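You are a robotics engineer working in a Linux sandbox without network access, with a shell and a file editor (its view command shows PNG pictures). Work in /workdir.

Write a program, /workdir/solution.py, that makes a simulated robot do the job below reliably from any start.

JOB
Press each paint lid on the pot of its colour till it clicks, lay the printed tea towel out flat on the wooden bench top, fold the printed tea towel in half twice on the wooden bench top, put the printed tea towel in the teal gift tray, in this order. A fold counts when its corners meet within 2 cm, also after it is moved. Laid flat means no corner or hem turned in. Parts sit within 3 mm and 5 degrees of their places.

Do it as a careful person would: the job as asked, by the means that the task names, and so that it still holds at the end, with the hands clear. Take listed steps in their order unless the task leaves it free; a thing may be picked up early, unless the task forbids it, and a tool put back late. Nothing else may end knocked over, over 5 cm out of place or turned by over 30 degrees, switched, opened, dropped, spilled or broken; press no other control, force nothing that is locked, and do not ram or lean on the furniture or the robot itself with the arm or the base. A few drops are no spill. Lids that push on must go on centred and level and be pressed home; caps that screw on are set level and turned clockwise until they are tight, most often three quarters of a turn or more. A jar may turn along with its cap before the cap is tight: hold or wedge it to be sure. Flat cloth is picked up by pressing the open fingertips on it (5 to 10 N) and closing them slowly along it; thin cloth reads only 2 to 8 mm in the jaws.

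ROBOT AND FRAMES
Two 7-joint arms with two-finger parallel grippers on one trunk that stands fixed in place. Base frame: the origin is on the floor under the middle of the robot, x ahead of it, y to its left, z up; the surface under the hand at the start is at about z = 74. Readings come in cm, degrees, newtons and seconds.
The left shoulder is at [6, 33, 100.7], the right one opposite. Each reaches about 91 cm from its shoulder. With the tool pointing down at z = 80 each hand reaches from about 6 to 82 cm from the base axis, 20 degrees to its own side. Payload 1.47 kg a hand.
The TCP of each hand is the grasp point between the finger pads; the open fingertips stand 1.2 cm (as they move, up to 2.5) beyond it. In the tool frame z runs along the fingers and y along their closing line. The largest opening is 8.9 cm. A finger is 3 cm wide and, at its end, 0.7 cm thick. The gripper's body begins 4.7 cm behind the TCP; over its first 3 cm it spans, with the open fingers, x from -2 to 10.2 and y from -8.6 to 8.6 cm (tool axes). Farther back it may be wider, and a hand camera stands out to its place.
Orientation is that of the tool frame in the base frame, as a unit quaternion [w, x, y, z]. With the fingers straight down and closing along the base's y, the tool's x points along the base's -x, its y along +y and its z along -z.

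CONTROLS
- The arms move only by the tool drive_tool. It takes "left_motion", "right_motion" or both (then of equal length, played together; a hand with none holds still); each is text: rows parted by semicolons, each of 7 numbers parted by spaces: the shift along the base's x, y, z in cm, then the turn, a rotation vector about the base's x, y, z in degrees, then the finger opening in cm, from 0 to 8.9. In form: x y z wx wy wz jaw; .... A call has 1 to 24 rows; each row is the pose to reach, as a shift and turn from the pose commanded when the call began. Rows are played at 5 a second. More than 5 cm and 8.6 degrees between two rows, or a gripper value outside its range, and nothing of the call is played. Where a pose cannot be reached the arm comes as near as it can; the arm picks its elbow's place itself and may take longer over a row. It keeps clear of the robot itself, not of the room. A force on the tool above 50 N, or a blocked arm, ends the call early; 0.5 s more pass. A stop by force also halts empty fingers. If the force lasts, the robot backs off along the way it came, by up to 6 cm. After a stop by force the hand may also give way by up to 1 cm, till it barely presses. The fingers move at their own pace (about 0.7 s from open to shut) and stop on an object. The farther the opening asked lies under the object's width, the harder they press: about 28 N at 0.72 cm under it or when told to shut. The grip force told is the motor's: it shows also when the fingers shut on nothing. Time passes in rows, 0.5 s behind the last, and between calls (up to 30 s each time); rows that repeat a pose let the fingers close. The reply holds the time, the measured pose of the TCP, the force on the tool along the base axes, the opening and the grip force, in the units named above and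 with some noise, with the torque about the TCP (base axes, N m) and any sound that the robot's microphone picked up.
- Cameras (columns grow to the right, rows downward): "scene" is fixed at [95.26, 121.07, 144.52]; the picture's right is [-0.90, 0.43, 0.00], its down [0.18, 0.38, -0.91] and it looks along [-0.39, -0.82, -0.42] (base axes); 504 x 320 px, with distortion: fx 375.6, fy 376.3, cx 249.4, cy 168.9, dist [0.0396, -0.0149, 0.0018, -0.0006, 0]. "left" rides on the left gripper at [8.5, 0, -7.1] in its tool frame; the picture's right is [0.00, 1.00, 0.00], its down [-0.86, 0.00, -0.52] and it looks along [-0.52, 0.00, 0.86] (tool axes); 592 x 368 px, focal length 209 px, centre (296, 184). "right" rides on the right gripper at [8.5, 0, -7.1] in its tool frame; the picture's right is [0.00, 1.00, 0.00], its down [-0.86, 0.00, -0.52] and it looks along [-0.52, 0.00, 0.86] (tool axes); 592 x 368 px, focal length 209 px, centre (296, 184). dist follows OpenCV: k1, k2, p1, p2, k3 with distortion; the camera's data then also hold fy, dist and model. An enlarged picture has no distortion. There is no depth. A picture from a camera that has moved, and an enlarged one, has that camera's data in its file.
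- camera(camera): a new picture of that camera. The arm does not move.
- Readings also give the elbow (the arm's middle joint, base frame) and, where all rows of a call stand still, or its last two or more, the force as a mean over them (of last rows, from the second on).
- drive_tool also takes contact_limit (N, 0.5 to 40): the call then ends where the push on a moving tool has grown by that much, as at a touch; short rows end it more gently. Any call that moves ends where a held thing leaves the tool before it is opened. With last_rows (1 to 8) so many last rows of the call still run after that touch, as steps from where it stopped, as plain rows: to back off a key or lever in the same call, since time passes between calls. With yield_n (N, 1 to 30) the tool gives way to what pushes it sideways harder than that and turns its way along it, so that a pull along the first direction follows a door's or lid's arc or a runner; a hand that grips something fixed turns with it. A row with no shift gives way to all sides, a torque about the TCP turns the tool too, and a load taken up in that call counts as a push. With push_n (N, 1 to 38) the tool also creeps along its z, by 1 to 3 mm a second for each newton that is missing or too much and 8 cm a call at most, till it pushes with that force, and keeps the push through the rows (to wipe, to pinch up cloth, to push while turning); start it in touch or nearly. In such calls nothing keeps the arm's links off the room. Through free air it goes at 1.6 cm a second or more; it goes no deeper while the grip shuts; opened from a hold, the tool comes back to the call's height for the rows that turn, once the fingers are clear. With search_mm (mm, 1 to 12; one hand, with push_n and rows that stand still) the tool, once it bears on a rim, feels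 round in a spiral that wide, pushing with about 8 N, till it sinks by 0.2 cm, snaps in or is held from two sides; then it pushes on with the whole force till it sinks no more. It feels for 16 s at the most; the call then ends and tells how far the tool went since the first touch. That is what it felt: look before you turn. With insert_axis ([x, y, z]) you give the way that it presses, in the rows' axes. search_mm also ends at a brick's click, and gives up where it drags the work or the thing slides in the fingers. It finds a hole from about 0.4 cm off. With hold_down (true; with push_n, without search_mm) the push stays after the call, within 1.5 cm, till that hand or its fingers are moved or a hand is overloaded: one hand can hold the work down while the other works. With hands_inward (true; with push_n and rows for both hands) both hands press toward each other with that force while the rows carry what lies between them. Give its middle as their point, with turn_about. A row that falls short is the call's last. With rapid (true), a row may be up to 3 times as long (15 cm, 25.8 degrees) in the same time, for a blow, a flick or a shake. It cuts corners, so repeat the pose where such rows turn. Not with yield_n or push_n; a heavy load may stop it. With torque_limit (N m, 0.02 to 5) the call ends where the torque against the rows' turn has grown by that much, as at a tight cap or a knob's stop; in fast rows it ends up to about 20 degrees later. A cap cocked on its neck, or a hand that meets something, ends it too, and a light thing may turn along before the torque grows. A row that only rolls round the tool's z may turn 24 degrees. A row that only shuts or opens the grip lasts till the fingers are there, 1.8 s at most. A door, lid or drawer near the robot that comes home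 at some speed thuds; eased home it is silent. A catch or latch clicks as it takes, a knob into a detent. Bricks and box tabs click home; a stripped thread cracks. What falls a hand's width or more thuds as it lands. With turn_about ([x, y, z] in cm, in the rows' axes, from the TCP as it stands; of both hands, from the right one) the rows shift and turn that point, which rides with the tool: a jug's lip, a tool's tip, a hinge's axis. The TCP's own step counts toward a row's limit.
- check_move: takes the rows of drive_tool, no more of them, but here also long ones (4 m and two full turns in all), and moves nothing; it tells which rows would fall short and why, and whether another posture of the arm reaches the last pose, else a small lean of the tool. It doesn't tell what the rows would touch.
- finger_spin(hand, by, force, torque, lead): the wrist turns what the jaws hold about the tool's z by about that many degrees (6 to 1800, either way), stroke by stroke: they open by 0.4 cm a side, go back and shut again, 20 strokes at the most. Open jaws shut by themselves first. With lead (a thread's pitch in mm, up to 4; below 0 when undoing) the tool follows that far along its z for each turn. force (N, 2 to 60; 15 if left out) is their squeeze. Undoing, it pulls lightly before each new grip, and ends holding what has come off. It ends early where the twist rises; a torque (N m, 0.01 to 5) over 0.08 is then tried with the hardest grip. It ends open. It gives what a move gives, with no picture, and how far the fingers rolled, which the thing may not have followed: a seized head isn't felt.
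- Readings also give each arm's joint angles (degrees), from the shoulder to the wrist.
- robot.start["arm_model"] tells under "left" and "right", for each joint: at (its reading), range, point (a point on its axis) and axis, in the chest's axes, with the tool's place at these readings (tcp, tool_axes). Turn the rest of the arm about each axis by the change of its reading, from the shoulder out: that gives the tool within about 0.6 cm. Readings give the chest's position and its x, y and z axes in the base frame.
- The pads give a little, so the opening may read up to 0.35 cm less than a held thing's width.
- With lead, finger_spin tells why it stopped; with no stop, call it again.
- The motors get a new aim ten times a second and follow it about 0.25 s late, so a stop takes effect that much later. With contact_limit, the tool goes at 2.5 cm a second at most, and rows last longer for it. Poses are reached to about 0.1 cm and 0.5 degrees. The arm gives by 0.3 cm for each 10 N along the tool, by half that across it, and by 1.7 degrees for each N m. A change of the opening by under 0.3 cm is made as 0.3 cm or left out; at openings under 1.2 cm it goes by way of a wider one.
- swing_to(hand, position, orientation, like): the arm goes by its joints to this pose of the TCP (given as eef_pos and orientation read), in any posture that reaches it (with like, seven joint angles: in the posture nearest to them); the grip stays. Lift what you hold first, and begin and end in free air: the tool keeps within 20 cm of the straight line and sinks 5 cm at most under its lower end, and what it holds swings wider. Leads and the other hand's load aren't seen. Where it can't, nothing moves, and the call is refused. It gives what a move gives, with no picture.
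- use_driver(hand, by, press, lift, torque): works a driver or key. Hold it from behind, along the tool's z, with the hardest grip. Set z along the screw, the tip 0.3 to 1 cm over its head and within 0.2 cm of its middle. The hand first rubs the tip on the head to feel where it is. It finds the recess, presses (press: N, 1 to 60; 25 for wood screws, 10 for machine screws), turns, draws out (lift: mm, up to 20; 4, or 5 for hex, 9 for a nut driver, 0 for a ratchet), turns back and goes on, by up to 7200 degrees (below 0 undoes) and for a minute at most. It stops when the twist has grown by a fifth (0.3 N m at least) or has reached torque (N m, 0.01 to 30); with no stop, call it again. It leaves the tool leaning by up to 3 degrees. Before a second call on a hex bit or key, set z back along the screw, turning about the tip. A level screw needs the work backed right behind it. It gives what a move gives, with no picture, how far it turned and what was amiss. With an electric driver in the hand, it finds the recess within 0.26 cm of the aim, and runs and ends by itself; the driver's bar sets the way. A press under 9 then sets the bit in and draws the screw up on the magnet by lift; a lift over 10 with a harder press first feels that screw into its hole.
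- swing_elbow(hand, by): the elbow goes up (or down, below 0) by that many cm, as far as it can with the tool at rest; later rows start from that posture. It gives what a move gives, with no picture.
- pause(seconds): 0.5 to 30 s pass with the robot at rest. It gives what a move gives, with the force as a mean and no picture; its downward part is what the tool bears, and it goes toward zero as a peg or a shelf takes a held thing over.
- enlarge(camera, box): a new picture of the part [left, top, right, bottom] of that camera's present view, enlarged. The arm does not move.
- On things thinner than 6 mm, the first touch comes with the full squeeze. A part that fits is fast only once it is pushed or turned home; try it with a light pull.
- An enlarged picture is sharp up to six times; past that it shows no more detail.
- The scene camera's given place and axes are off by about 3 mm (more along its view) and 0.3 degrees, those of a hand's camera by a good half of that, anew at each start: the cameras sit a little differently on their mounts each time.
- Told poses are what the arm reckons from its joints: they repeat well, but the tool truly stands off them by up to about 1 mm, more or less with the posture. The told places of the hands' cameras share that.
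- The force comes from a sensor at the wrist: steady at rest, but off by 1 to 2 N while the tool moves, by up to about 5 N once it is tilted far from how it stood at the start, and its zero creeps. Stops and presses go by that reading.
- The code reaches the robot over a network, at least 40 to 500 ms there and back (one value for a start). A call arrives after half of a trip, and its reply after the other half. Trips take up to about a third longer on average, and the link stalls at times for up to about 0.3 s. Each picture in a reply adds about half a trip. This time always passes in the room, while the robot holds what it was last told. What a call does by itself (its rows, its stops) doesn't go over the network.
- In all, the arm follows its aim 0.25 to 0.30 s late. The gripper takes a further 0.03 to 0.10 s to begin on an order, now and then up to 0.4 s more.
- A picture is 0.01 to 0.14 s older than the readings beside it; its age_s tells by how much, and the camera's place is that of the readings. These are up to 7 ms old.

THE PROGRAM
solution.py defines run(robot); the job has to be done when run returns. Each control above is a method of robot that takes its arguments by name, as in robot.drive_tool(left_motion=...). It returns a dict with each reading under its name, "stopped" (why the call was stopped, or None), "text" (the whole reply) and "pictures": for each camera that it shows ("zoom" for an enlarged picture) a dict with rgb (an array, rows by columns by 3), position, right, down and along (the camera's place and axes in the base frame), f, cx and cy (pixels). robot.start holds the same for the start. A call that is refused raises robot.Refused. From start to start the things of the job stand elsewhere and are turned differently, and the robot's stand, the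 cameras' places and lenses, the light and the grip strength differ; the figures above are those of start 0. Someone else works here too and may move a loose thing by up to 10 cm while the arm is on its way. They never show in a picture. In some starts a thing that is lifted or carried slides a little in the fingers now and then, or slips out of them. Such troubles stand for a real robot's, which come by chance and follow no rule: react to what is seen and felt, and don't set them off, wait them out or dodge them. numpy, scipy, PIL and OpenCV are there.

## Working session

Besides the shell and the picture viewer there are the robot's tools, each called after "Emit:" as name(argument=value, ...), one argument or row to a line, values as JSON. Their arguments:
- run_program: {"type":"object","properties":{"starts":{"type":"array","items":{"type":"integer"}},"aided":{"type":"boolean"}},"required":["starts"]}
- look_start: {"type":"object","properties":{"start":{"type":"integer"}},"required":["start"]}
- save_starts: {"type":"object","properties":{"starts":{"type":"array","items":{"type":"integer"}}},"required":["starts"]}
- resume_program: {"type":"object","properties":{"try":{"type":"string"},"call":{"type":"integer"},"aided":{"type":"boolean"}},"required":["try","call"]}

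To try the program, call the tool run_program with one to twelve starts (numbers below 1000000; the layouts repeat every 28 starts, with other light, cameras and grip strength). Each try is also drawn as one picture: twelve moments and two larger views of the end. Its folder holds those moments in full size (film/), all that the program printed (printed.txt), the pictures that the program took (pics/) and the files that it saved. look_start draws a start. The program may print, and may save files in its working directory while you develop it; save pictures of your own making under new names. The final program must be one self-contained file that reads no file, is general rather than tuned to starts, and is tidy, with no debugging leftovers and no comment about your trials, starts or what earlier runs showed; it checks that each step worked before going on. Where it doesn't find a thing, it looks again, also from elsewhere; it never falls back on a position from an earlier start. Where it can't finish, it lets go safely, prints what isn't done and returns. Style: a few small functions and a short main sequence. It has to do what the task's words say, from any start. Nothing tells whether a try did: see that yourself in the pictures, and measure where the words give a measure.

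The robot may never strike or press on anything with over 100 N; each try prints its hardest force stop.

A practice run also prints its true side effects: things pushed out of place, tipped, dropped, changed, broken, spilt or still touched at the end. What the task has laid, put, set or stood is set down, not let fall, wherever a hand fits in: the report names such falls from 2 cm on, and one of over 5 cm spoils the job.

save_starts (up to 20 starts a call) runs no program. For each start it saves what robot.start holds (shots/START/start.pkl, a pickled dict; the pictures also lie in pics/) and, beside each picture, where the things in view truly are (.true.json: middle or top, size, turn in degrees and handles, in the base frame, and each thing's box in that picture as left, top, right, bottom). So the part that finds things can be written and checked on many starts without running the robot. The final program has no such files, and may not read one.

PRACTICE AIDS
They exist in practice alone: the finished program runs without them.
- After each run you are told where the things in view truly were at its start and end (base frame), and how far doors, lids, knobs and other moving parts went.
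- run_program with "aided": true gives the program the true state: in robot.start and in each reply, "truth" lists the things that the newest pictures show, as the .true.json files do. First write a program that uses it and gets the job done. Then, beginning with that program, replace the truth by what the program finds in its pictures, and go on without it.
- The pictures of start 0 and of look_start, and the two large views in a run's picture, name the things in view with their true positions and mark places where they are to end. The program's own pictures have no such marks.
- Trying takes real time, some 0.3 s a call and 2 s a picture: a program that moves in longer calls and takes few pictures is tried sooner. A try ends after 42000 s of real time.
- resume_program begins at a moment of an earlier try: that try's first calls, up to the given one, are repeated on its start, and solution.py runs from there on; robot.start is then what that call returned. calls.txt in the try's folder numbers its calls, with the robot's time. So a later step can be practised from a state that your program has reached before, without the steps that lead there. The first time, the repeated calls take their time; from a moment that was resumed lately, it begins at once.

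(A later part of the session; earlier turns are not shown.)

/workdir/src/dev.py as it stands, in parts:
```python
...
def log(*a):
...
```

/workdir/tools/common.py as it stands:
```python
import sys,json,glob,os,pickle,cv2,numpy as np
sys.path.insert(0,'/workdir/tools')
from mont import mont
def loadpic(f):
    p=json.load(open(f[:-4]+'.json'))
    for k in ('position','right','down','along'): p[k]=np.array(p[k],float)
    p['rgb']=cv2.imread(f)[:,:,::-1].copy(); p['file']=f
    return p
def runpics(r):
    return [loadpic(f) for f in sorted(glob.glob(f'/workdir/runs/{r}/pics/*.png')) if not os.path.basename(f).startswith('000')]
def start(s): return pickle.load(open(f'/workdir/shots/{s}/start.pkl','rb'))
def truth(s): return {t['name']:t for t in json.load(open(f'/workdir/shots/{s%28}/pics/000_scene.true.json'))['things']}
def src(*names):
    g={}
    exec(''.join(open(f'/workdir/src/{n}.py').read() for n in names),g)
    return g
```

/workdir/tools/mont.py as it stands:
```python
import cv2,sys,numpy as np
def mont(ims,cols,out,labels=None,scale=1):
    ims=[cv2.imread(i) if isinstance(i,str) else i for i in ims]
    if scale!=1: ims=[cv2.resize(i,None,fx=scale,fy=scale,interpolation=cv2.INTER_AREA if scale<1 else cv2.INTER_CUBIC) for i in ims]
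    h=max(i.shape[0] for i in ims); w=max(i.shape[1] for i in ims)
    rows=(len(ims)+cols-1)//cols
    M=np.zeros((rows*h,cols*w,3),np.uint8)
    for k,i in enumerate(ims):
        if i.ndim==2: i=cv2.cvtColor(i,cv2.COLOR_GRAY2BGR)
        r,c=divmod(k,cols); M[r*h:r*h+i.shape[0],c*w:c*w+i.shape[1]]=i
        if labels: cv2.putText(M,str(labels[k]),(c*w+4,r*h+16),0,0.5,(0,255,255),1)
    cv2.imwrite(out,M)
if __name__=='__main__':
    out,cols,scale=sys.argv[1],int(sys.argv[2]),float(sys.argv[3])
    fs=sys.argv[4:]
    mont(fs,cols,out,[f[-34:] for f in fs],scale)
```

Emit:
run_program(
  starts=[0,3,5,8,12,13,15,17,18,20,21,25],
  aided=true,
)

```text
start 0: the program ran to its end; ended at 204 s after 82 calls; force stops 3, the hardest at 60 N; side effects: none; picture: runs/006_start0/film.png
truly, at the start (base frame, cm): red paint lid middle [47.2, -58.1, 74.6], turned -89.0 degrees; yellow paint lid middle [45.0, -41.0, 75.5], turned 146.0 degrees; green paint lid middle [44.1, -49.3, 75.5], turned -155.0 degrees; blue paint lid middle [44.6, -25.8, 74.6], turned 47.0 degrees; orange paint lid middle [33.1, -56.0, 74.6], turned 83.0 degrees; black paint lid middle [31.2, -45.9, 75.3], turned 20.0 degrees; printed tea towel middle [69.3, 38.0, 76.0], its own corners [[74.9, 43.7, 74.1], [67.6, 44.2, 74.1], [71.0, 39.6, 74.8], [73.3, 43.3, 75.2]], 21% lying open; wooden bench top top [67.3, -7.8, 74.0], turned 90.0 degrees; towel tray top [40.1, 30.5, 74.4], turned -89.0 degrees; paint set middle [60.3, -43.8, 76.1], turned -90.0 degrees; lid board middle [41.3, -44.8, 74.4], turned -90.0 degrees; teal gift tray middle [40.1, 30.5, 75.7], turned -89.0 degrees
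truly, at the end (base frame, cm): red paint lid middle [47.2, -58.1, 74.6], turned -89.0 degrees; yellow paint lid middle [45.0, -41.0, 75.5], turned 146.0 degrees; green paint lid middle [44.1, -49.3, 75.5], turned -155.0 degrees; orange paint lid middle [33.1, -56.0, 74.6], turned 83.0 degrees; black paint lid middle [31.2, -45.9, 75.3], turned 20.0 degrees; printed tea towel middle [38.5, -15.1, 74.4], its own corners [[27.8, 13.1, 74.6], [55.4, -8.5, 74.1], [41.5, -33.2, 76.0], [58.5, -18.9, 74.6]], 56% lying open; wooden bench top top [67.3, -7.8, 74.0], turned 90.0 degrees; towel tray top [40.1, 30.5, 74.4], turned -89.0 degrees; teal gift tray middle [40.1, 30.5, 75.7], turned -89.0 degrees; lid board middle [41.3, -44.8, 74.4], turned -90.0 degrees; paint set middle [60.3, -43.8, 76.1], turned -90.0 degrees

start 3: the program ran to its end; ended at 188 s after 83 calls; force stops 1, the hardest at 71 N; side effects: none; picture: runs/006_start3/film.png
truly, at the start (base frame, cm): red paint lid middle [35.5, -66.3, 74.6], turned -72.0 degrees; yellow paint lid middle [24.8, -36.6, 74.6], turned 170.0 degrees; green paint lid middle [47.4, -32.0, 74.6], turned -45.0 degrees; blue paint lid middle [31.6, -43.9, 75.5], turned 80.0 degrees; orange paint lid middle [40.0, -59.2, 74.6], turned 44.0 degrees; black paint lid middle [35.2, -26.8, 74.6], turned -16.0 degrees; printed tea towel middle [63.3, 34.2, 76.0], its own corners [[67.7, 40.9, 74.1], [60.4, 40.0, 74.1], [64.7, 36.1, 74.8], [66.2, 40.3, 75.3]], 21% lying open; wooden bench top top [62.3, -12.8, 74.0], turned 90.0 degrees; towel tray top [35.8, 26.5, 74.4], turned -94.0 degrees; teal gift tray middle [35.8, 26.5, 75.7], turned -94.0 degrees; lid board middle [36.3, -49.8, 74.4], turned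 -90.0 degrees; paint set middle [55.3, -48.8, 76.1], turned -90.0 degrees
truly, at the end (base frame, cm): red paint lid middle [35.5, -66.3, 74.6], turned -72.0 degrees; yellow paint lid middle [23.0, -38.2, 74.6], turned 175.0 degrees; green paint lid middle [46.6, -31.4, 74.6], turned -42.0 degrees; blue paint lid middle [31.6, -43.9, 75.5], turned 80.0 degrees; orange paint lid middle [40.0, -59.2, 74.6], turned 44.0 degrees; black paint lid middle [30.2, -26.0, 74.6], turned 35.0 degrees; printed tea towel middle [34.0, -10.2, 75.6], its own corners [[25.1, 9.8, 74.6], [36.4, -8.4, 75.2], [47.9, -21.2, 74.1], [40.9, -14.3, 74.5]], 21% lying open; wooden bench top top [62.3, -12.8, 74.0], turned 90.0 degrees; towel tray top [35.8, 26.5, 74.4], turned -94.0 degrees; teal gift tray middle [35.8, 26.5, 75.7], turned -94.0 degrees; lid board middle [36.3, -49.8, 74.4], turned -90.0 degrees; paint set middle [55.3, -48.8, 76.1], turned -90.0 degrees

start 5: the program ran to its end; ended at 168 s after 86 calls; force stops 1, the hardest at 77 N; side effects: none; picture: runs/006_start5/film.png
truly, at the start (base frame, cm): red paint lid middle [31.1, -52.5, 74.6], turned -98.0 degrees; yellow paint lid middle [40.1, -42.3, 75.5], turned 172.0 degrees; green paint lid middle [43.4, -54.8, 74.6], turned -79.0 degrees; orange paint lid middle [27.8, -18.4, 74.6], turned -151.0 degrees; black paint lid middle [40.5, -16.3, 74.6], turned 35.0 degrees; printed tea towel middle [64.8, 44.6, 76.0], its own corners [[69.6, 51.0, 74.1], [62.2, 50.5, 74.1], [66.2, 46.4, 74.8], [68.0, 50.5, 75.3]], 21% lying open; wooden bench top top [62.3, -2.8, 74.0], turned 90.0 degrees; towel tray top [34.7, 37.5, 74.4], turned -88.0 degrees; paint set middle [55.3, -38.8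, 76.1], turned -90.0 degrees; lid board middle [36.3, -40.6, 74.4], turned -90.0 degrees; teal gift tray middle [34.7, 37.5, 75.7], turned -88.0 degrees
truly, at the end (base frame, cm): red paint lid middle [31.1, -52.5, 74.6], turned -98.0 degrees; yellow paint lid middle [40.1, -42.3, 75.5], turned 172.0 degrees; green paint lid middle [43.4, -54.8, 74.6], turned -79.0 degrees; blue paint lid middle [28.9, -44.2, 75.5], turned -168.0 degrees; orange paint lid middle [27.4, -18.4, 74.6], turned -150.0 degrees; black paint lid middle [38.9, -16.3, 74.6], turned 35.0 degrees; printed tea towel middle [30.7, -7.8, 74.7], its own corners [[21.8, 16.6, 76.0], [30.5, 8.6, 74.3], [32.4, -30.5, 77.0], [31.5, -30.1, 74.3]], 35% lying open; wooden bench top top [62.3, -2.8, 74.0], turned 90.0 degrees; towel tray top [34.7, 37.5, 74.4], turned -88.0 degrees; teal gift tray middle [34.7, 37.5, 75.7], turned -88.0 degrees; lid board middle [36.3, -40.6, 74.4], turned -90.0 degrees; paint set middle [55.3, -39.0, 76.1], turned -89.0 degrees

start 8: the program ran to its end; ended at 208 s after 83 calls; force stops 0; side effects: none; picture: runs/006_start8/film.png
truly, at the start (base frame, cm): red paint lid middle [34.4, -65.9, 74.6], turned 120.0 degrees; yellow paint lid middle [49.1, -52.2, 75.5], turned 68.0 degrees; green paint lid middle [35.0, -38.7, 74.6], turned -48.0 degrees; blue paint lid middle [44.4, -65.7, 74.6], turned 17.0 degrees; orange paint lid middle [48.7, -31.4, 74.6], turned -65.0 degrees; black paint lid middle [32.2, -47.8, 75.5], turned 68.0 degrees; printed tea towel middle [69.1, 32.6, 76.0], its own corners [[74.7, 38.3, 74.1], [67.3, 38.8, 74.1], [70.8, 34.2, 74.8], [73.1, 38.0, 75.3]], 21% lying open; wooden bench top top [67.3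, -12.8, 74.0], turned 90.0 degrees; towel tray top [41.8, 26.5, 74.4], turned -92.0 degrees; teal gift tray middle [41.8, 26.5, 75.7], turned -92.0 degrees; lid board middle [41.3, -49.8, 74.4], turned -90.0 degrees; paint set middle [60.3, -48.8, 76.1], turned -90.0 degrees
truly, at the end (base frame, cm): red paint lid middle [34.4, -65.9, 74.6], turned 120.0 degrees; yellow paint lid middle [49.1, -52.2, 75.5], turned 68.0 degrees; green paint lid middle [36.8, -39.4, 74.6], turned -69.0 degrees; blue paint lid middle [44.4, -65.7, 74.6], turned 17.0 degrees; orange paint lid middle [46.9, -31.7, 74.6], turned -51.0 degrees; black paint lid middle [32.2, -47.8, 75.5], turned 68.0 degrees; printed tea towel middle [42.2, 24.9, 76.4], its own corners [[47.5, 3.0, 75.3], [45.4, 18.2, 74.5], [47.3, 29.9, 74.5], [33.6, 31.7, 74.5]], 22% lying open; wooden bench top top [67.3, -12.8, 74.0], turned 90.0 degrees; teal gift tray middle [41.8, 26.5, 75.7], turned -92.0 degrees; lid board middle [41.3, -49.8, 74.4], turned -90.0 degrees; paint set middle [60.3, -48.8, 76.1], turned -90.0 degrees

start 12: the program ran to its end; ended at 200 s after 84 calls; force stops 0; side effects: none; picture: runs/006_start12/film.png
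truly, at the start (base frame, cm): red paint lid middle [27.5, -51.0, 74.6], turned 132.0 degrees; yellow paint lid middle [41.5, -16.6, 74.6], turned -153.0 degrees; green paint lid middle [35.0, -50.6, 74.6], turned -86.0 degrees; blue paint lid middle [58.0, -55.3, 74.6], turned -26.0 degrees; orange paint lid middle [36.7, -25.1, 74.6], turned -79.0 degrees; black paint lid middle [23.6, -43.7, 74.6], turned -62.0 degrees; printed tea towel middle [62.9, 39.2, 76.0], its own corners [[65.7, 46.7, 74.1], [58.7, 44.1, 74.1], [63.8, 41.3, 74.8], [64.3, 45.7, 75.2]], 21% lying open; wooden bench top top [62.3, -2.8, 74.0], turned 90.0 degrees; towel tray top [36.1, 35.8, 74.4], turned -88.0 degrees; paint set middle [55.3, -38.8, 76.1], turned -90.0 degrees; lid board middle [36.3, -39.8, 74.4], turned -90.0 degrees; teal gift tray middle [36.1, 35.8, 75.7], turned -88.0 degrees
truly, at the end (base frame, cm): red paint lid middle [27.5, -51.0, 74.6], turned 132.0 degrees; yellow paint lid middle [40.7, -17.2, 74.6], turned -156.0 degrees; green paint lid middle [35.0, -50.6, 74.6], turned -86.0 degrees; blue paint lid middle [58.0, -55.3, 74.6], turned -26.0 degrees; orange paint lid middle [38.4, -22.9, 74.6], turned -68.0 degrees; black paint lid middle [23.6, -43.7, 74.6], turned -62.0 degrees; printed tea towel middle [31.6, 7.0, 75.0], its own corners [[23.3, 20.5, 74.8], [25.5, 17.0, 74.4], [38.8, 13.2, 74.5], [33.7, -5.2, 76.0]], 27% lying open; wooden bench top top [62.3, -2.8, 74.0], turned 90.0 degrees; towel tray top [36.1, 35.8, 74.4], turned -88.0 degrees; teal gift tray middle [36.1, 35.8, 75.7], turned -88.0 degrees; lid board middle [36.3, -39.8, 74.4], turned -90.0 degrees; paint set middle [55.3, -38.8, 76.1], turned -90.0 degrees

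start 13: the program ran to its end; ended at 176 s after 81 calls; force stops 1, the hardest at 61 N; side effects: none; picture: runs/006_start13/film.png
truly, at the start (base frame, cm): red paint lid middle [44.7, -54.9, 74.6], turned -45.0 degrees; yellow paint lid middle [22.2, -28.9, 74.6], turned -169.0 degrees; green paint lid middle [29.9, -46.0, 75.5], turned -41.0 degrees; blue paint lid middle [31.4, -27.4, 74.6], turned 94.0 degrees; orange paint lid middle [29.5, -53.0, 74.6], turned 85.0 degrees; black paint lid middle [32.6, -37.2, 75.5], turned -173.0 degrees; printed tea towel middle [63.6, 40.9, 76.0], its own corners [[66.8, 48.2, 74.1], [59.8, 46.0, 74.1], [64.6, 42.9, 74.8], [65.5, 47.3, 75.3]], 21% lying open; wooden bench top top [62.3, -2.8, 74.0], turned 90.0 degrees; towel tray top [36.1, 39.4, 74.4], turned -94.0 degrees; teal gift tray middle [36.1, 39.4, 75.7], turned -94.0 degrees; lid board middle [36.3, -39.8, 74.4], turned -90.0 degrees
truly, at the end (base frame, cm): red paint lid middle [44.7, -54.9, 74.6], turned -45.0 degrees; yellow paint lid middle [22.2, -28.9, 74.6], turned -169.0 degrees; green paint lid middle [29.9, -46.0, 75.5], turned -41.0 degrees; blue paint lid middle [42.6, -23.6, 74.6], turned 106.0 degrees; orange paint lid middle [29.5, -53.0, 74.6], turned 85.0 degrees; black paint lid middle [32.6, -37.2, 75.5], turned -173.0 degrees; printed tea towel middle [31.1, -1.2, 74.7], its own corners [[32.8, 24.5, 75.0], [25.8, 16.7, 76.0], [30.9, -29.4, 74.6], [30.9, -13.7, 74.5]], 40% lying open; wooden bench top top [62.3, -2.8, 74.0], turned 90.0 degrees; towel tray top [36.1, 39.4, 74.4], turned -94.0 degrees; teal gift tray middle [36.1, 39.4, 75.7], turned -94.0 degrees; lid board middle [36.3, -39.8,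 74.4], turned -90.0 degrees; paint set middle [55.3, -38.8, 76.1], turned -90.0 degrees

start 15: the program ran to its end; ended at 96 s after 52 calls; force stops 0; side effects: tea towel is still touched; picture: runs/006_start15/film.png
truly, at the start (base frame, cm): red paint lid middle [41.8, -10.6, 74.6], turned 68.0 degrees; yellow paint lid middle [41.8, -30.1, 75.5], turned 25.0 degrees; green paint lid middle [31.5, -47.5, 74.6], turned 105.0 degrees; blue paint lid middle [47.7, -38.9, 75.5], turned -3.0 degrees; orange paint lid middle [42.6, -49.3, 74.6], turned 27.0 degrees; black paint lid middle [29.0, -29.9, 74.6], turned 145.0 degrees; printed tea towel middle [70.9, 49.1, 76.0], its own corners [[76.7, 54.5, 74.1], [69.4, 55.4, 74.1], [72.6, 50.6, 74.8], [75.1, 54.3, 75.3]], 21% lying open; wooden bench top top [67.3, 2.2, 74.0], turned 90.0 degrees; towel tray top [41.3, 42.2, 74.4], turned -91.0 degrees; teal gift tray middle [41.3, 42.2, 75.7], turned -91.0 degrees; lid board middle [40.6, -34.2, 74.4], turned -94.0 degrees; paint set middle [60.3, -33.8, 76.1], turned -90.0 degrees
truly, at the end (base frame, cm): red paint lid middle [41.8, -10.6, 74.6], turned 68.0 degrees; yellow paint lid middle [41.8, -30.1, 75.5], turned 25.0 degrees; green paint lid middle [31.5, -47.5, 74.6], turned 105.0 degrees; blue paint lid middle [47.7, -38.9, 75.5], turned -3.0 degrees; orange paint lid middle [42.6, -49.3, 74.6], turned 27.0 degrees; black paint lid middle [29.0, -29.9, 74.6], turned 145.0 degrees; printed tea towel middle [45.4, 14.4, 75.8], its own corners [[54.7, 25.3, 74.9], [34.7, 27.5, 80.1], [39.0, 22.6, 75.1], [43.3, -8.2, 76.2]], 42% lying open; wooden bench top top [67.3, 2.2, 74.0], turned 90.0 degrees; towel tray top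 [41.3, 42.2, 74.4], turned -91.0 degrees; teal gift tray middle [41.3, 42.2, 75.7], turned -91.0 degrees

start 17: the program ran to its end; ended at 172 s after 84 calls; force stops 0; side effects: none; picture: runs/006_start17/film.png
truly, at the start (base frame, cm): red paint lid middle [46.5, -63.8, 74.6], turned 91.0 degrees; yellow paint lid middle [54.8, -34.4, 74.6], turned 13.0 degrees; green paint lid middle [41.7, -49.5, 75.5], turned 5.0 degrees; blue paint lid middle [39.5, -66.6, 74.6], turned 21.0 degrees; orange paint lid middle [54.1, -48.9, 75.5], turned -141.0 degrees; black paint lid middle [50.1, -57.7, 75.1], turned -10.0 degrees; printed tea towel middle [73.4, 36.8, 76.0], its own corners [[78.1, 43.3, 74.1], [70.7, 42.7, 74.1], [74.8, 38.6, 74.8], [76.6, 42.7, 75.3]], 21% lying open; wooden bench top top [72.3, -12.8, 74.0], turned 90.0 degrees; towel tray top [45.5, 26.9, 74.4], turned -93.0 degrees; teal gift tray middle [45.5, 26.9, 75.7], turned -93.0 degrees; lid board middle [46.3, -49.8, 74.4], turned -90.0 degrees
truly, at the end (base frame, cm): red paint lid middle [46.5, -63.8, 74.6], turned 91.0 degrees; yellow paint lid middle [54.8, -34.4, 74.6], turned 13.0 degrees; green paint lid middle [41.7, -49.5, 75.5], turned 5.0 degrees; blue paint lid middle [39.5, -66.6, 74.6], turned 21.0 degrees; orange paint lid middle [54.1, -48.9, 75.5], turned -141.0 degrees; black paint lid middle [50.1, -57.7, 75.1], turned -10.0 degrees; printed tea towel middle [55.1, -1.1, 75.0], its own corners [[35.3, 8.1, 74.7], [65.7, -1.1, 74.1], [49.9, -14.4, 75.7], [73.0, -9.2, 75.6]], 30% lying open; wooden bench top top [72.3, -12.8, 74.0], turned 90.0 degrees; towel tray top [45.5, 26.9, 74.4], turned -93.0 degrees; teal gift tray middle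 [45.5, 26.9, 75.7], turned -93.0 degrees; lid board middle [46.3, -49.8, 74.4], turned -90.0 degrees; paint set middle [65.3, -48.8, 76.1], turned -90.0 degrees

start 18: the program ran to its end; ended at 62 s after 30 calls; force stops 0; side effects: none; picture: runs/006_start18/film.png
truly, at the start (base frame, cm): red paint lid middle [53.4, -44.2, 74.6], turned -120.0 degrees; yellow paint lid middle [51.8, -64.5, 75.5], turned -77.0 degrees; green paint lid middle [36.7, -58.8, 75.1], turned 150.0 degrees; blue paint lid middle [39.2, -77.7, 74.6], turned -121.0 degrees; orange paint lid middle [45.3, -69.0, 75.5], turned -90.0 degrees; black paint lid middle [53.3, -81.5, 74.6], turned -90.0 degrees; printed tea towel middle [72.6, 19.2, 76.0], its own corners [[79.5, 23.2, 74.1], [72.5, 25.7, 74.1], [74.6, 20.3, 74.8], [77.9, 23.3, 75.2]], 21% lying open; wooden bench top top [72.3, -27.8, 74.0], turned 90.0 degrees; towel tray top [46.3, 12.8, 74.4], turned -94.0 degrees; teal gift tray middle [46.3, 12.8, 75.7], turned -94.0 degrees; lid board middle [46.3, -64.8, 74.4], turned -90.0 degrees
truly, at the end (base frame, cm): red paint lid middle [53.4, -44.2, 74.6], turned -120.0 degrees; yellow paint lid middle [51.8, -64.5, 75.5], turned -77.0 degrees; green paint lid middle [36.7, -58.8, 75.1], turned 150.0 degrees; blue paint lid middle [39.2, -77.7, 74.6], turned -121.0 degrees; orange paint lid middle [45.3, -69.0, 75.5], turned -90.0 degrees; black paint lid middle [53.3, -81.5, 74.6], turned -90.0 degrees; printed tea towel middle [67.0, -18.0, 76.0], its own corners [[73.4, 0.2, 74.1], [62.7, -6.5, 75.4], [68.9, -19.5, 74.2], [56.7, -8.8, 74.1]], 27% lying open; wooden bench top top [72.3, -27.8, 74.0], turned 90.0 degrees; towel tray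 top [46.3, 12.8, 74.4], turned -94.0 degrees; teal gift tray middle [46.3, 12.8, 75.7], turned -94.0 degrees; lid board middle [46.3, -64.8, 74.4], turned -90.0 degrees; paint set middle [65.3, -63.8, 76.1], turned -90.0 degrees

start 20: the program ran to its end; ended at 203 s after 83 calls; force stops 0; side effects: none; picture: runs/006_start20/film.png
truly, at the start (base frame, cm): red paint lid middle [38.6, -46.7, 75.5], turned 157.0 degrees; yellow paint lid middle [27.2, -64.2, 74.6], turned 158.0 degrees; green paint lid middle [45.4, -44.8, 75.3], turned 11.0 degrees; blue paint lid middle [43.3, -54.0, 75.5], turned 9.0 degrees; orange paint lid middle [26.3, -47.2, 75.3], turned -168.0 degrees; black paint lid middle [23.5, -57.1, 74.6], turned -3.0 degrees; printed tea towel middle [62.5, 30.0, 76.0], its own corners [[67.8, 36.0, 74.1], [60.4, 36.1, 74.1], [64.1, 31.7, 74.8], [66.2, 35.6, 75.3]], 21% lying open; wooden bench top top [62.3, -12.8, 74.0], turned 90.0 degrees; towel tray top [34.6, 30.4, 74.4], turned -91.0 degrees; lid board middle [36.3, -49.8, 74.4], turned -90.0 degrees; teal gift tray middle [34.6, 30.4, 75.7], turned -91.0 degrees
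truly, at the end (base frame, cm): red paint lid middle [38.6, -46.7, 75.5], turned 157.0 degrees; yellow paint lid middle [27.2, -64.2, 74.6], turned 158.0 degrees; green paint lid middle [45.4, -44.8, 75.3], turned 11.0 degrees; blue paint lid middle [43.3, -54.0, 75.5], turned 9.0 degrees; orange paint lid middle [26.3, -47.2, 75.3], turned -168.0 degrees; black paint lid middle [23.5, -57.1, 74.6], turned -3.0 degrees; printed tea towel middle [32.1, 17.3, 76.0], its own corners [[26.7, 8.7, 74.1], [24.4, 4.3, 75.3], [36.1, 27.1, 74.5], [32.6, 36.7, 76.5]], 26% lying open; wooden bench top top [62.3, -12.8, 74.0], turned 90.0 degrees; towel tray top [34.6, 30.4, 74.4], turned -91.0 degrees; teal gift tray middle [34.6, 30.4, 75.7], turned -91.0 degrees; lid board middle [36.3, -49.8, 74.4], turned -90.0 degrees; paint set middle [55.3, -48.8, 76.1], turned -90.0 degrees

start 21: the program ran to its end; ended at 209 s after 83 calls; force stops 3, the hardest at 90 N; side effects: none; picture: runs/006_start21/film.png
truly, at the start (base frame, cm): red paint lid middle [29.0, -52.3, 74.6], turned 92.0 degrees; yellow paint lid middle [35.7, -68.3, 74.6], turned -73.0 degrees; green paint lid middle [48.0, -50.0, 75.5], turned 13.0 degrees; blue paint lid middle [36.1, -36.1, 74.6], turned -7.0 degrees; orange paint lid middle [49.3, -58.2, 75.5], turned 88.0 degrees; black paint lid middle [60.9, -71.4, 74.6], turned -117.0 degrees; printed tea towel middle [70.1, 29.2, 76.0], its own corners [[76.7, 33.6, 74.1], [69.6, 35.6, 74.1], [72.1, 30.4, 74.8], [75.1, 33.7, 75.3]], 21% lying open; wooden bench top top [67.3, -17.8, 74.0], turned 90.0 degrees; towel tray top [40.4, 21.4, 74.4], turned -85.0 degrees; teal gift tray middle [40.4, 21.4, 75.7], turned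 -85.0 degrees; lid board middle [43.0, -54.7, 74.4], turned -92.0 degrees; paint set middle [60.3, -53.8, 76.1], turned -90.0 degrees
truly, at the end (base frame, cm): red paint lid middle [29.0, -52.3, 74.6], turned 92.0 degrees; yellow paint lid middle [35.7, -68.3, 74.6], turned -73.0 degrees; green paint lid middle [48.0, -50.0, 75.5], turned 13.0 degrees; blue paint lid middle [29.9, -41.8, 74.6], turned -23.0 degrees; orange paint lid middle [49.3, -58.2, 75.5], turned 88.0 degrees; black paint lid middle [60.9, -71.4, 74.6], turned -117.0 degrees; printed tea towel middle [36.1, -32.7, 75.7], its own corners [[39.7, -39.0, 76.2], [28.8, -37.4, 74.1], [33.6, -42.3, 74.7], [28.9, -48.7, 74.1]], 18% lying open; wooden bench top top [67.3, -17.8, 74.0], turned 90.0 degrees; towel tray top [41.4, 23.6, 74.4], turned -83.0 degrees; teal gift tray middle [41.4, 23.6, 75.7], turned -83.0 degrees; lid board middle [43.0, -54.7, 74.4], turned -92.0 degrees; paint set middle [60.3, -53.8, 76.1], turned -90.0 degrees

start 25: the program ran to its end; ended at 173 s after 81 calls; force stops 0; side effects: none; picture: runs/006_start25/film.png
truly, at the start (base frame, cm): red paint lid middle [54.8, -43.3, 75.5], turned -3.0 degrees; yellow paint lid middle [40.5, -25.8, 74.6], turned -162.0 degrees; green paint lid middle [47.1, -43.0, 75.5], turned 147.0 degrees; blue paint lid middle [49.2, -54.5, 74.6], turned -170.0 degrees; orange paint lid middle [41.4, -56.8, 74.6], turned 84.0 degrees; black paint lid middle [40.8, -46.7, 75.3], turned 82.0 degrees; printed tea towel middle [76.2, 46.7, 76.0], its own corners [[81.1, 53.1, 74.1], [73.6, 52.7, 74.1], [77.7, 48.5, 74.8], [79.5, 52.5, 75.3]], 21% lying open; wooden bench top top [72.3, -2.8, 74.0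], turned 90.0 degrees; towel tray top [44.9, 37.5, 74.4], turned -88.0 degrees; lid board middle [46.3, -39.8, 74.4], turned -90.0 degrees; teal gift tray middle [44.9, 37.5, 75.7], turned -88.0 degrees; paint set middle [65.3, -38.8, 76.1], turned -90.0 degrees
truly, at the end (base frame, cm): red paint lid middle [54.8, -43.3, 75.5], turned -3.0 degrees; yellow paint lid middle [35.5, -21.9, 74.6], turned -99.0 degrees; green paint lid middle [47.1, -43.0, 75.5], turned 147.0 degrees; blue paint lid middle [49.2, -54.5, 74.6], turned -170.0 degrees; orange paint lid middle [41.4, -56.8, 74.6], turned 84.0 degrees; black paint lid middle [40.8, -46.7, 75.3], turned 82.0 degrees; printed tea towel middle [46.3, 41.9, 76.2], its own corners [[52.7, 20.4, 76.8], [43.9, 38.3, 74.5], [46.3, 46.7, 77.9], [35.9, 38.7, 74.7]], 21% lying open; wooden bench top top [72.3, -2.8, 74.0], turned 90.0 degrees; towel tray top [44.9, 37.5, 74.4], turned -88.0 degrees; teal gift tray middle [44.9, 37.5, 75.7], turned -88.0 degrees; lid board middle [46.3, -39.8, 74.4], turned -90.0 degrees; paint set middle [65.3, -38.8, 76.1], turned -90.0 degrees
```

```bash
cd /workdir; for s in 0 3 5 8 12 13 15 17 18 20 21 25; do echo "== $s $(head -1 runs/006_start$s/log.txt | tr -d "'{}" )"; grep -E 'TAKE|KITE|^length|FLAT|FOLD|Error' runs/006_start$s/log.txt | sed -E "s/\{.*own_corners'://; s/, 'box.*//; s/attempt //; s/'lies_open'//; s/,//g" | tr '\n' ';' | cut -c1-520; echo; done
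```

```text
== 0 mode: along, opening: 3.0, inset: 2.0
TAKE 0 0 z 76.7 w 0.27 [2.16 8.36 19.26 14.93];KITE [3.3 29.45 38.77 33.42];TAKE 2 0 z 74.4 w 0.27 [36.33 15.55 3.69 7.52];length 40.25 13.31;TAKE 3 0 z 74.1 w 0.23 [39.95 29.08 13.45 2.97];FLAT  [[27.8 13.1 74.6] [55.4 -8.5 74.1] [41.5 -33.2 76.0] [58.5 -18.9 74.6]] : 0.56};FOLD1  [[27.8 13.1 74.6] [55.4 -8.5 74.1] [41.5 -33.2 76.0] [58.5 -18.9 74.6]] : 0.56};FOLD2  [[27.8 13.1 74.6] [55.4 -8.5 74.1] [41.5 -33.2 76.0] [58.5 -18.9 74.6]] : 0.56};

== 3 mode: across, opening: 3.0, inset: 2.0
TAKE 0 0 z 75.8 w 0.25 [2.05 8.49 26.2 15.23];KITE [2.21 27.91 45.66 31.61];TAKE 2 0 z 77.6 w 0.25 [43.15 33.77 2.26 19.76];length 43.99 32.77;TAKE 3 0 z 75.8 w 0.17 [41.97 18.87 29.84 2.33];FLAT  [[29.3 6.7 74.7] [41.4 -22.2 75.0] [51.1 -39.7 74.3] [28.1 -36.3 75.7]] : 0.37};FOLD1  [[29.3 7.0 74.6] [40.6 -16.5 75.1] [44.7 -41.3 74.1] [36.6 -31.5 75.8]] : 0.28};FOLD2  [[29.3 7.0 74.6] [40.6 -16.5 75.1] [45.0 -41.5 74.1] [36.6 -31.5 75.8]] : 0.28};

== 5 mode: edge, opening: 3.0, inset: 2.0
TAKE 0 0 z 78.4 w 0.29 [2.19 6.17 18.37 26.78];KITE [2.21 28.12 45.57 33.15];TAKE 2 0 z 75.3 w 0.23 [44.1 31.03 3.29 16.95];length 41.38 29.21;TAKE 3 0 z 74.1 w 0.0 [39.74 21.9 27.97 3.15];TAKE 3 1 z 74.1 w 0.2 [38.83 21.92 25.82 3.94];FLAT  [[23.9 16.7 76.7] [52.1 12.1 74.1] [52.0 -30.9 77.9] [30.3 -31.0 74.3]] : 0.81};FOLD1  [[21.9 16.4 76.0] [30.1 8.0 74.3] [32.4 -31.0 76.9] [31.5 -30.1 74.3]] : 0.34};FOLD2  [[21.9 16.4 76.0] [30.1 8.0 74.3] [32.4 -31.0 76.9] [31.5 -30.1 74.3]] : 0.34};

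== 8 mode: along, opening: 4.5, inset: 2.0
TAKE 0 0 z 76.9 w 0.32 [0.22 14.47 17.9 11.45];KITE [0.23 28.04 38.53 31.77];TAKE 2 0 z 76.9 w 0.35 [34.96 25.96 0.14 9.27];length 42.56 19.7;TAKE 3 0 z 80.2 w 0.19 [41.22 17.43 27.93 2.97];FLAT  [[31.5 7.1 74.1] [42.6 -21.9 74.3] [59.3 -40.5 75.1] [33.3 -37.6 75.1]] : 0.45};FOLD1  [[37.7 10.9 74.1] [32.9 5.4 76.1] [33.7 -39.1 75.6] [23.8 -19.5 70.8]] : 0.37};FOLD2  [[38.6 11.3 74.1] [31.2 3.9 76.2] [38.1 -2.6 78.2] [21.8 -12.6 72.3]] : 0.22};

== 12 mode: across, opening: 4.5, inset: 2.0
TAKE 0 0 z 77.9 w 1.08 [2.14 11.01 25.87 23.44];KITE [2.15 27.95 43.76 32.83];TAKE 2 0 z 74.1 w 0.43 [42.48 30.09 4.08 14.64];length 47.59 23.79;TAKE 3 0 z 78.3 w 0.28 [45.86 21.16 22.72 2.18];FLAT  [[24.4 17.5 75.6] [58.1 16.2 74.1] [56.4 -30.5 74.9] [22.3 -26.8 74.3]] : 0.9};FOLD1  [[23.2 20.6 74.8] [25.3 17.2 74.4] [55.4 -14.8 74.5] [24.5 -27.8 74.5]] : 0.58};FOLD2  [[23.2 20.5 74.9] [25.3 17.1 74.4] [38.4 13.5 74.5] [33.7 -4.9 76.1]] : 0.27};

== 13 mode: edge, opening: 4.5, inset: 2.0
TAKE 0 0 z 77.0 w 0.32 [0.88 15.06 25.44 22.64];KITE [0.75 27.89 39.38 31.2];TAKE 2 0 z 74.1 w 0.24 [36.24 24.98 3.41 11.61];length 40.9 18.52;TAKE 3 0 z 75.9 w 0.32 [39.38 22.0 16.5 1.29];FLAT  [[26.1 17.5 75.2] [45.5 -8.8 74.1] [52.1 -30.5 74.6] [28.5 -26.0 74.8]] : 0.4};FOLD1  [[32.6 24.3 74.9] [26.3 16.2 76.4] [28.9 -30.3 74.6] [30.9 -15.2 75.2]] : 0.38};FOLD2  [[32.6 24.3 74.9] [26.1 15.9 76.2] [29.0 -30.3 74.6] [30.8 -15.2 75.1]] : 0.38};

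== 15 mode: along, opening: 3.0, inset: 3.2
TAKE 0 0 z 74.1 w 0.24 [4.49 4.03 6.98 11.26];KITE [12.59 3.17 31.44 32.79];TAKE 3 0 z 74.7 w 0.28 [23.71 32.0 1.96 4.73];length 8.22 31.12;TAKE 2 0 z 75.1 w 0.0 [25.46 16.03 16.45 26.7];TAKE 2 1 z 75.1 w 0.0 [26.24 16.71 17.63 27.56];TAKE 2 2 z 75.1 w 0.0 [26.41 16.88 17.77 27.64];    raise RuntimeError("no corner");RuntimeError: no corner;

== 17 mode: across, opening: 3.0, inset: 3.2
TAKE 0 0 z 77.0 w 0.16 [2.97 5.23 20.04 8.0];KITE [3.0 28.58 39.85 30.5];TAKE 2 0 z 74.4 w 0.23 [36.62 21.59 4.27 14.08];length 41.84 22.07;TAKE 3 0 z 74.6 w 0.07 [39.83 15.55 20.47 4.25];FLAT  [[36.1 7.5 74.7] [67.1 -0.7 74.1] [50.0 -14.3 75.7] [73.8 -9.8 75.1]] : 0.29};FOLD1  [[36.1 7.5 74.7] [67.1 -0.7 74.1] [50.0 -14.3 75.7] [73.8 -9.8 75.1]] : 0.29};FOLD2  [[35.2 8.1 74.7] [65.8 -0.8 74.1] [49.9 -14.4 75.7] [73.2 -9.2 75.4]] : 0.3};

== 18 mode: edge, opening: 3.0, inset: 3.2
TAKE 0 0 z 74.1 w 0.0 [8.95 12.36 19.0 18.56];TAKE 0 1 z 74.1 w 0.0 [9.89 12.53 18.7 18.61];TAKE 0 2 z 74.1 w 0.0 [10.52 12.38 18.2 18.35];    raise RuntimeError("no corner");RuntimeError: no corner;

== 20 mode: along, opening: 4.5, inset: 3.2
TAKE 0 0 z 76.3 w 0.32 [1.79 7.71 22.0 8.67];KITE [2.09 28.28 44.17 31.5];TAKE 2 0 z 75.7 w 0.26 [39.09 30.81 1.43 20.82];length 43.06 28.75;TAKE 3 0 z 76.0 w 0.29 [40.51 20.5 26.23 1.13];FLAT  [[23.9 7.4 74.1] [58.4 6.1 74.1] [52.7 -40.6 76.5] [27.4 -35.7 74.2]] : 0.84};FOLD1  [[26.6 9.6 74.6] [28.6 7.7 75.9] [31.0 -38.2 75.2] [29.1 -37.2 74.3]] : 0.4};FOLD2  [[27.2 8.5 75.1] [29.0 6.5 75.4] [29.2 11.2 74.1] [34.8 -0.5 74.7]] : 0.21};

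== 21 mode: across, opening: 4.5, inset: 3.2
TAKE 1 0 z 74.7 w 0.17 [5.62 4.0 9.02 18.19];KITE [27.53 4.0 33.97 39.23];TAKE 3 0 z 77.9 w 0.28 [21.05 36.23 11.5 2.9];length 41.58 9.97;TAKE 2 0 z 74.5 w 3.95 [37.96 40.54 5.09 8.37];FLAT  [[58.8 -14.6 74.1] [36.1 1.5 75.4] [33.7 -41.0 74.6] [27.4 -47.6 74.1]] : 0.43};FOLD1  [[37.5 -41.6 75.8] [27.4 -37.8 74.1] [33.7 -41.1 74.8] [27.8 -48.3 74.1]] : 0.17};FOLD2  [[39.7 -39.0 76.2] [28.8 -37.4 74.1] [33.6 -42.3 74.7] [28.9 -48.7 74.1]] : 0.18};

== 25 mode: edge, opening: 4.5, inset: 3.2
TAKE 0 0 z 75.6 w 0.29 [2.7 15.04 21.06 12.71];KITE [2.71 28.13 39.06 30.35];TAKE 2 0 z 75.3 w 0.99 [35.62 21.89 3.64 16.35];length 41.29 19.4;TAKE 3 0 z 76.8 w 0.29 [39.42 21.36 17.23 2.03];FLAT  [[36.1 18.2 74.8] [53.7 -8.7 74.7] [64.1 -30.5 74.1] [36.1 -26.6 75.4]] : 0.38};FOLD1  [[31.5 20.8 74.3] [36.7 16.4 76.9] [36.6 -29.5 74.1] [32.1 -9.6 75.6]] : 0.36};FOLD2  [[32.6 20.2 74.3] [36.8 16.0 75.6] [39.8 3.7 78.2] [31.3 0.0 70.3]] : 0.2};
```

```bash
cd /workdir; cat > tools/stage.py <<'E'
# stage.py RUN KEY cols scale [offset] [nth] : montage of the picture taken just before the log line starting with KEY
import sys,re; sys.path.insert(0,'/workdir/tools')
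from common import *
def picbefore(d,key,off=0,nth=0):
    k=None;ks=[]
    for l in open(d+'/log.txt'):
        m=re.search(r'PIC (\d+)',l)
        if m: k=int(m.group(1))
        if l.startswith(key): ks.append(k)
    if len(ks)<=nth or not ks: return None
    ps=[p for p in sorted(glob.glob(d+'/pics/*.png')) if not os.path.basename(p).startswith('000')]
    return ps[ks[nth]+off]
if __name__=='__main__':
    run,key,cols,scale=sys.argv[1],sys.argv[2],int(sys.argv[3]),float(sys.argv[4])
    off=int(sys.argv[5]) if len(sys.argv)>5 else 0
    nth=int(sys.argv[6]) if len(sys.argv)>6 else 0
    fs=[];lab=[]
    for d in sorted(glob.glob(f'/workdir/runs/{run}_start*'),key=lambda d:int(d.split('start')[-1])):
        f=picbefore(d,key,off,nth)
        if f: fs.append(f); lab.append(d.split('start')[-1]+' '+os.path.basename(f))
    mont(fs,cols,'/workdir/tmp/a.png',lab,scale)
E
python3 tools/stage.py 006 length 4 0.8; cp tmp/a.png tmp/b.png; python3 tools/stage.py 006 FLAT 4 0.8
```

```text
(no output)
```

View /workdir/tmp/b.png

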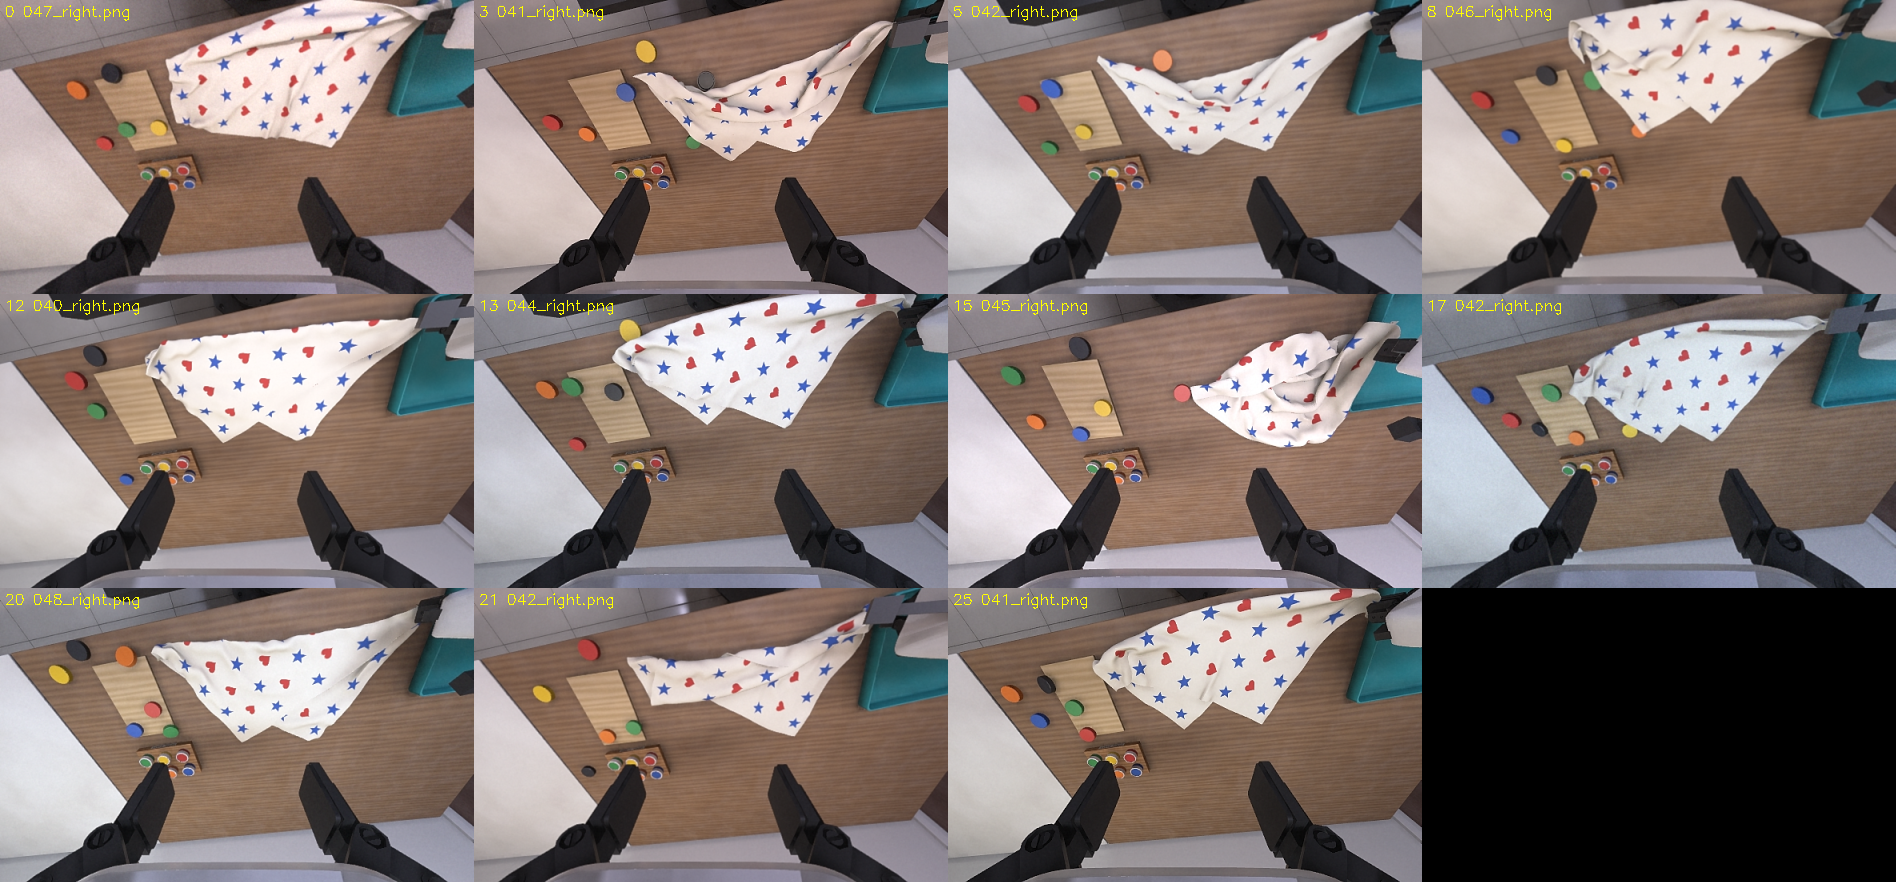

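View /workdir/tmp/a.png

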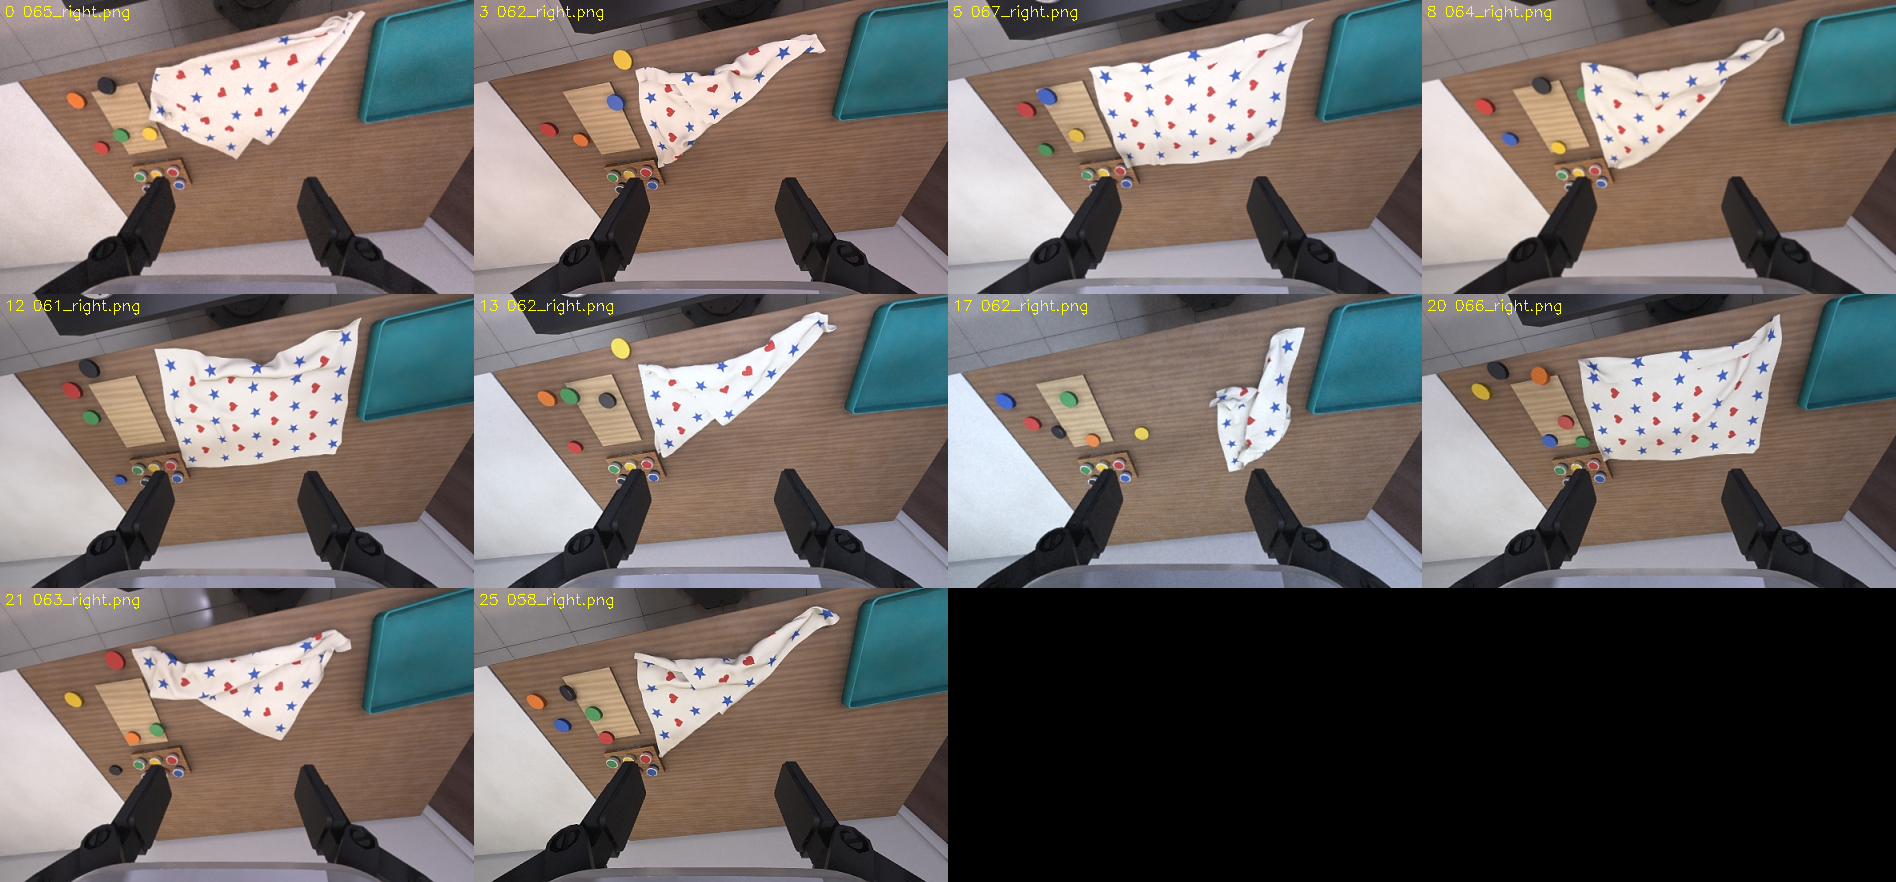

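```bash
cd /workdir; cat > tmp/v.py <<'E'
import sys; sys.path.insert(0,'tools')
from common import *
from stage import picbefore
ims=[];lab=[]
for s in [3,8,13,20]:
    d=f'runs/006_start{s}'
    for off in (-3,-2,-1):
        f=picbefore(d,'FLAT',off); im=cv2.imread(f)
        if off==-3:
            p=loadpic(f); g=src('base','geom'); t=truth(s)['wooden bench top']['top']
            c=g['project'](p,[t[0]-4,t[1]-2,100]).astype(int); x0=max(0,c[0]-80); y0=max(0,c[1]-50)
            im=cv2.resize(im[y0:y0+100,x0:x0+160],(592,368),interpolation=cv2.INTER_CUBIC)
        ims.append(im); lab.append(s)
mont(ims,3,'tmp/a.png',lab,0.75)
g=src('base','geom')
ims=[]
for s,key in [(20,'FLAT'),(12,'FLAT'),(5,'FLAT'),(20,'FOLD1'),(12,'FOLD1'),(5,'FOLD1')]:
    p=loadpic(picbefore(f'runs/006_start{s}',key)); t=truth(s)['wooden bench top']['top']
    X,Y=np.meshgrid(t[0]-42+np.arange(400)*.1,t[1]-31+np.arange(560)*.1,indexing='ij')
    ims.append(g['sample'](p['rgb'],g['project'](p,np.dstack([X,Y,X*0+74.2])))[:,:,::-1].copy())
mont(ims,3,'tmp/b.png')
E
python3 tmp/v.py
```

```text
(no output)
```

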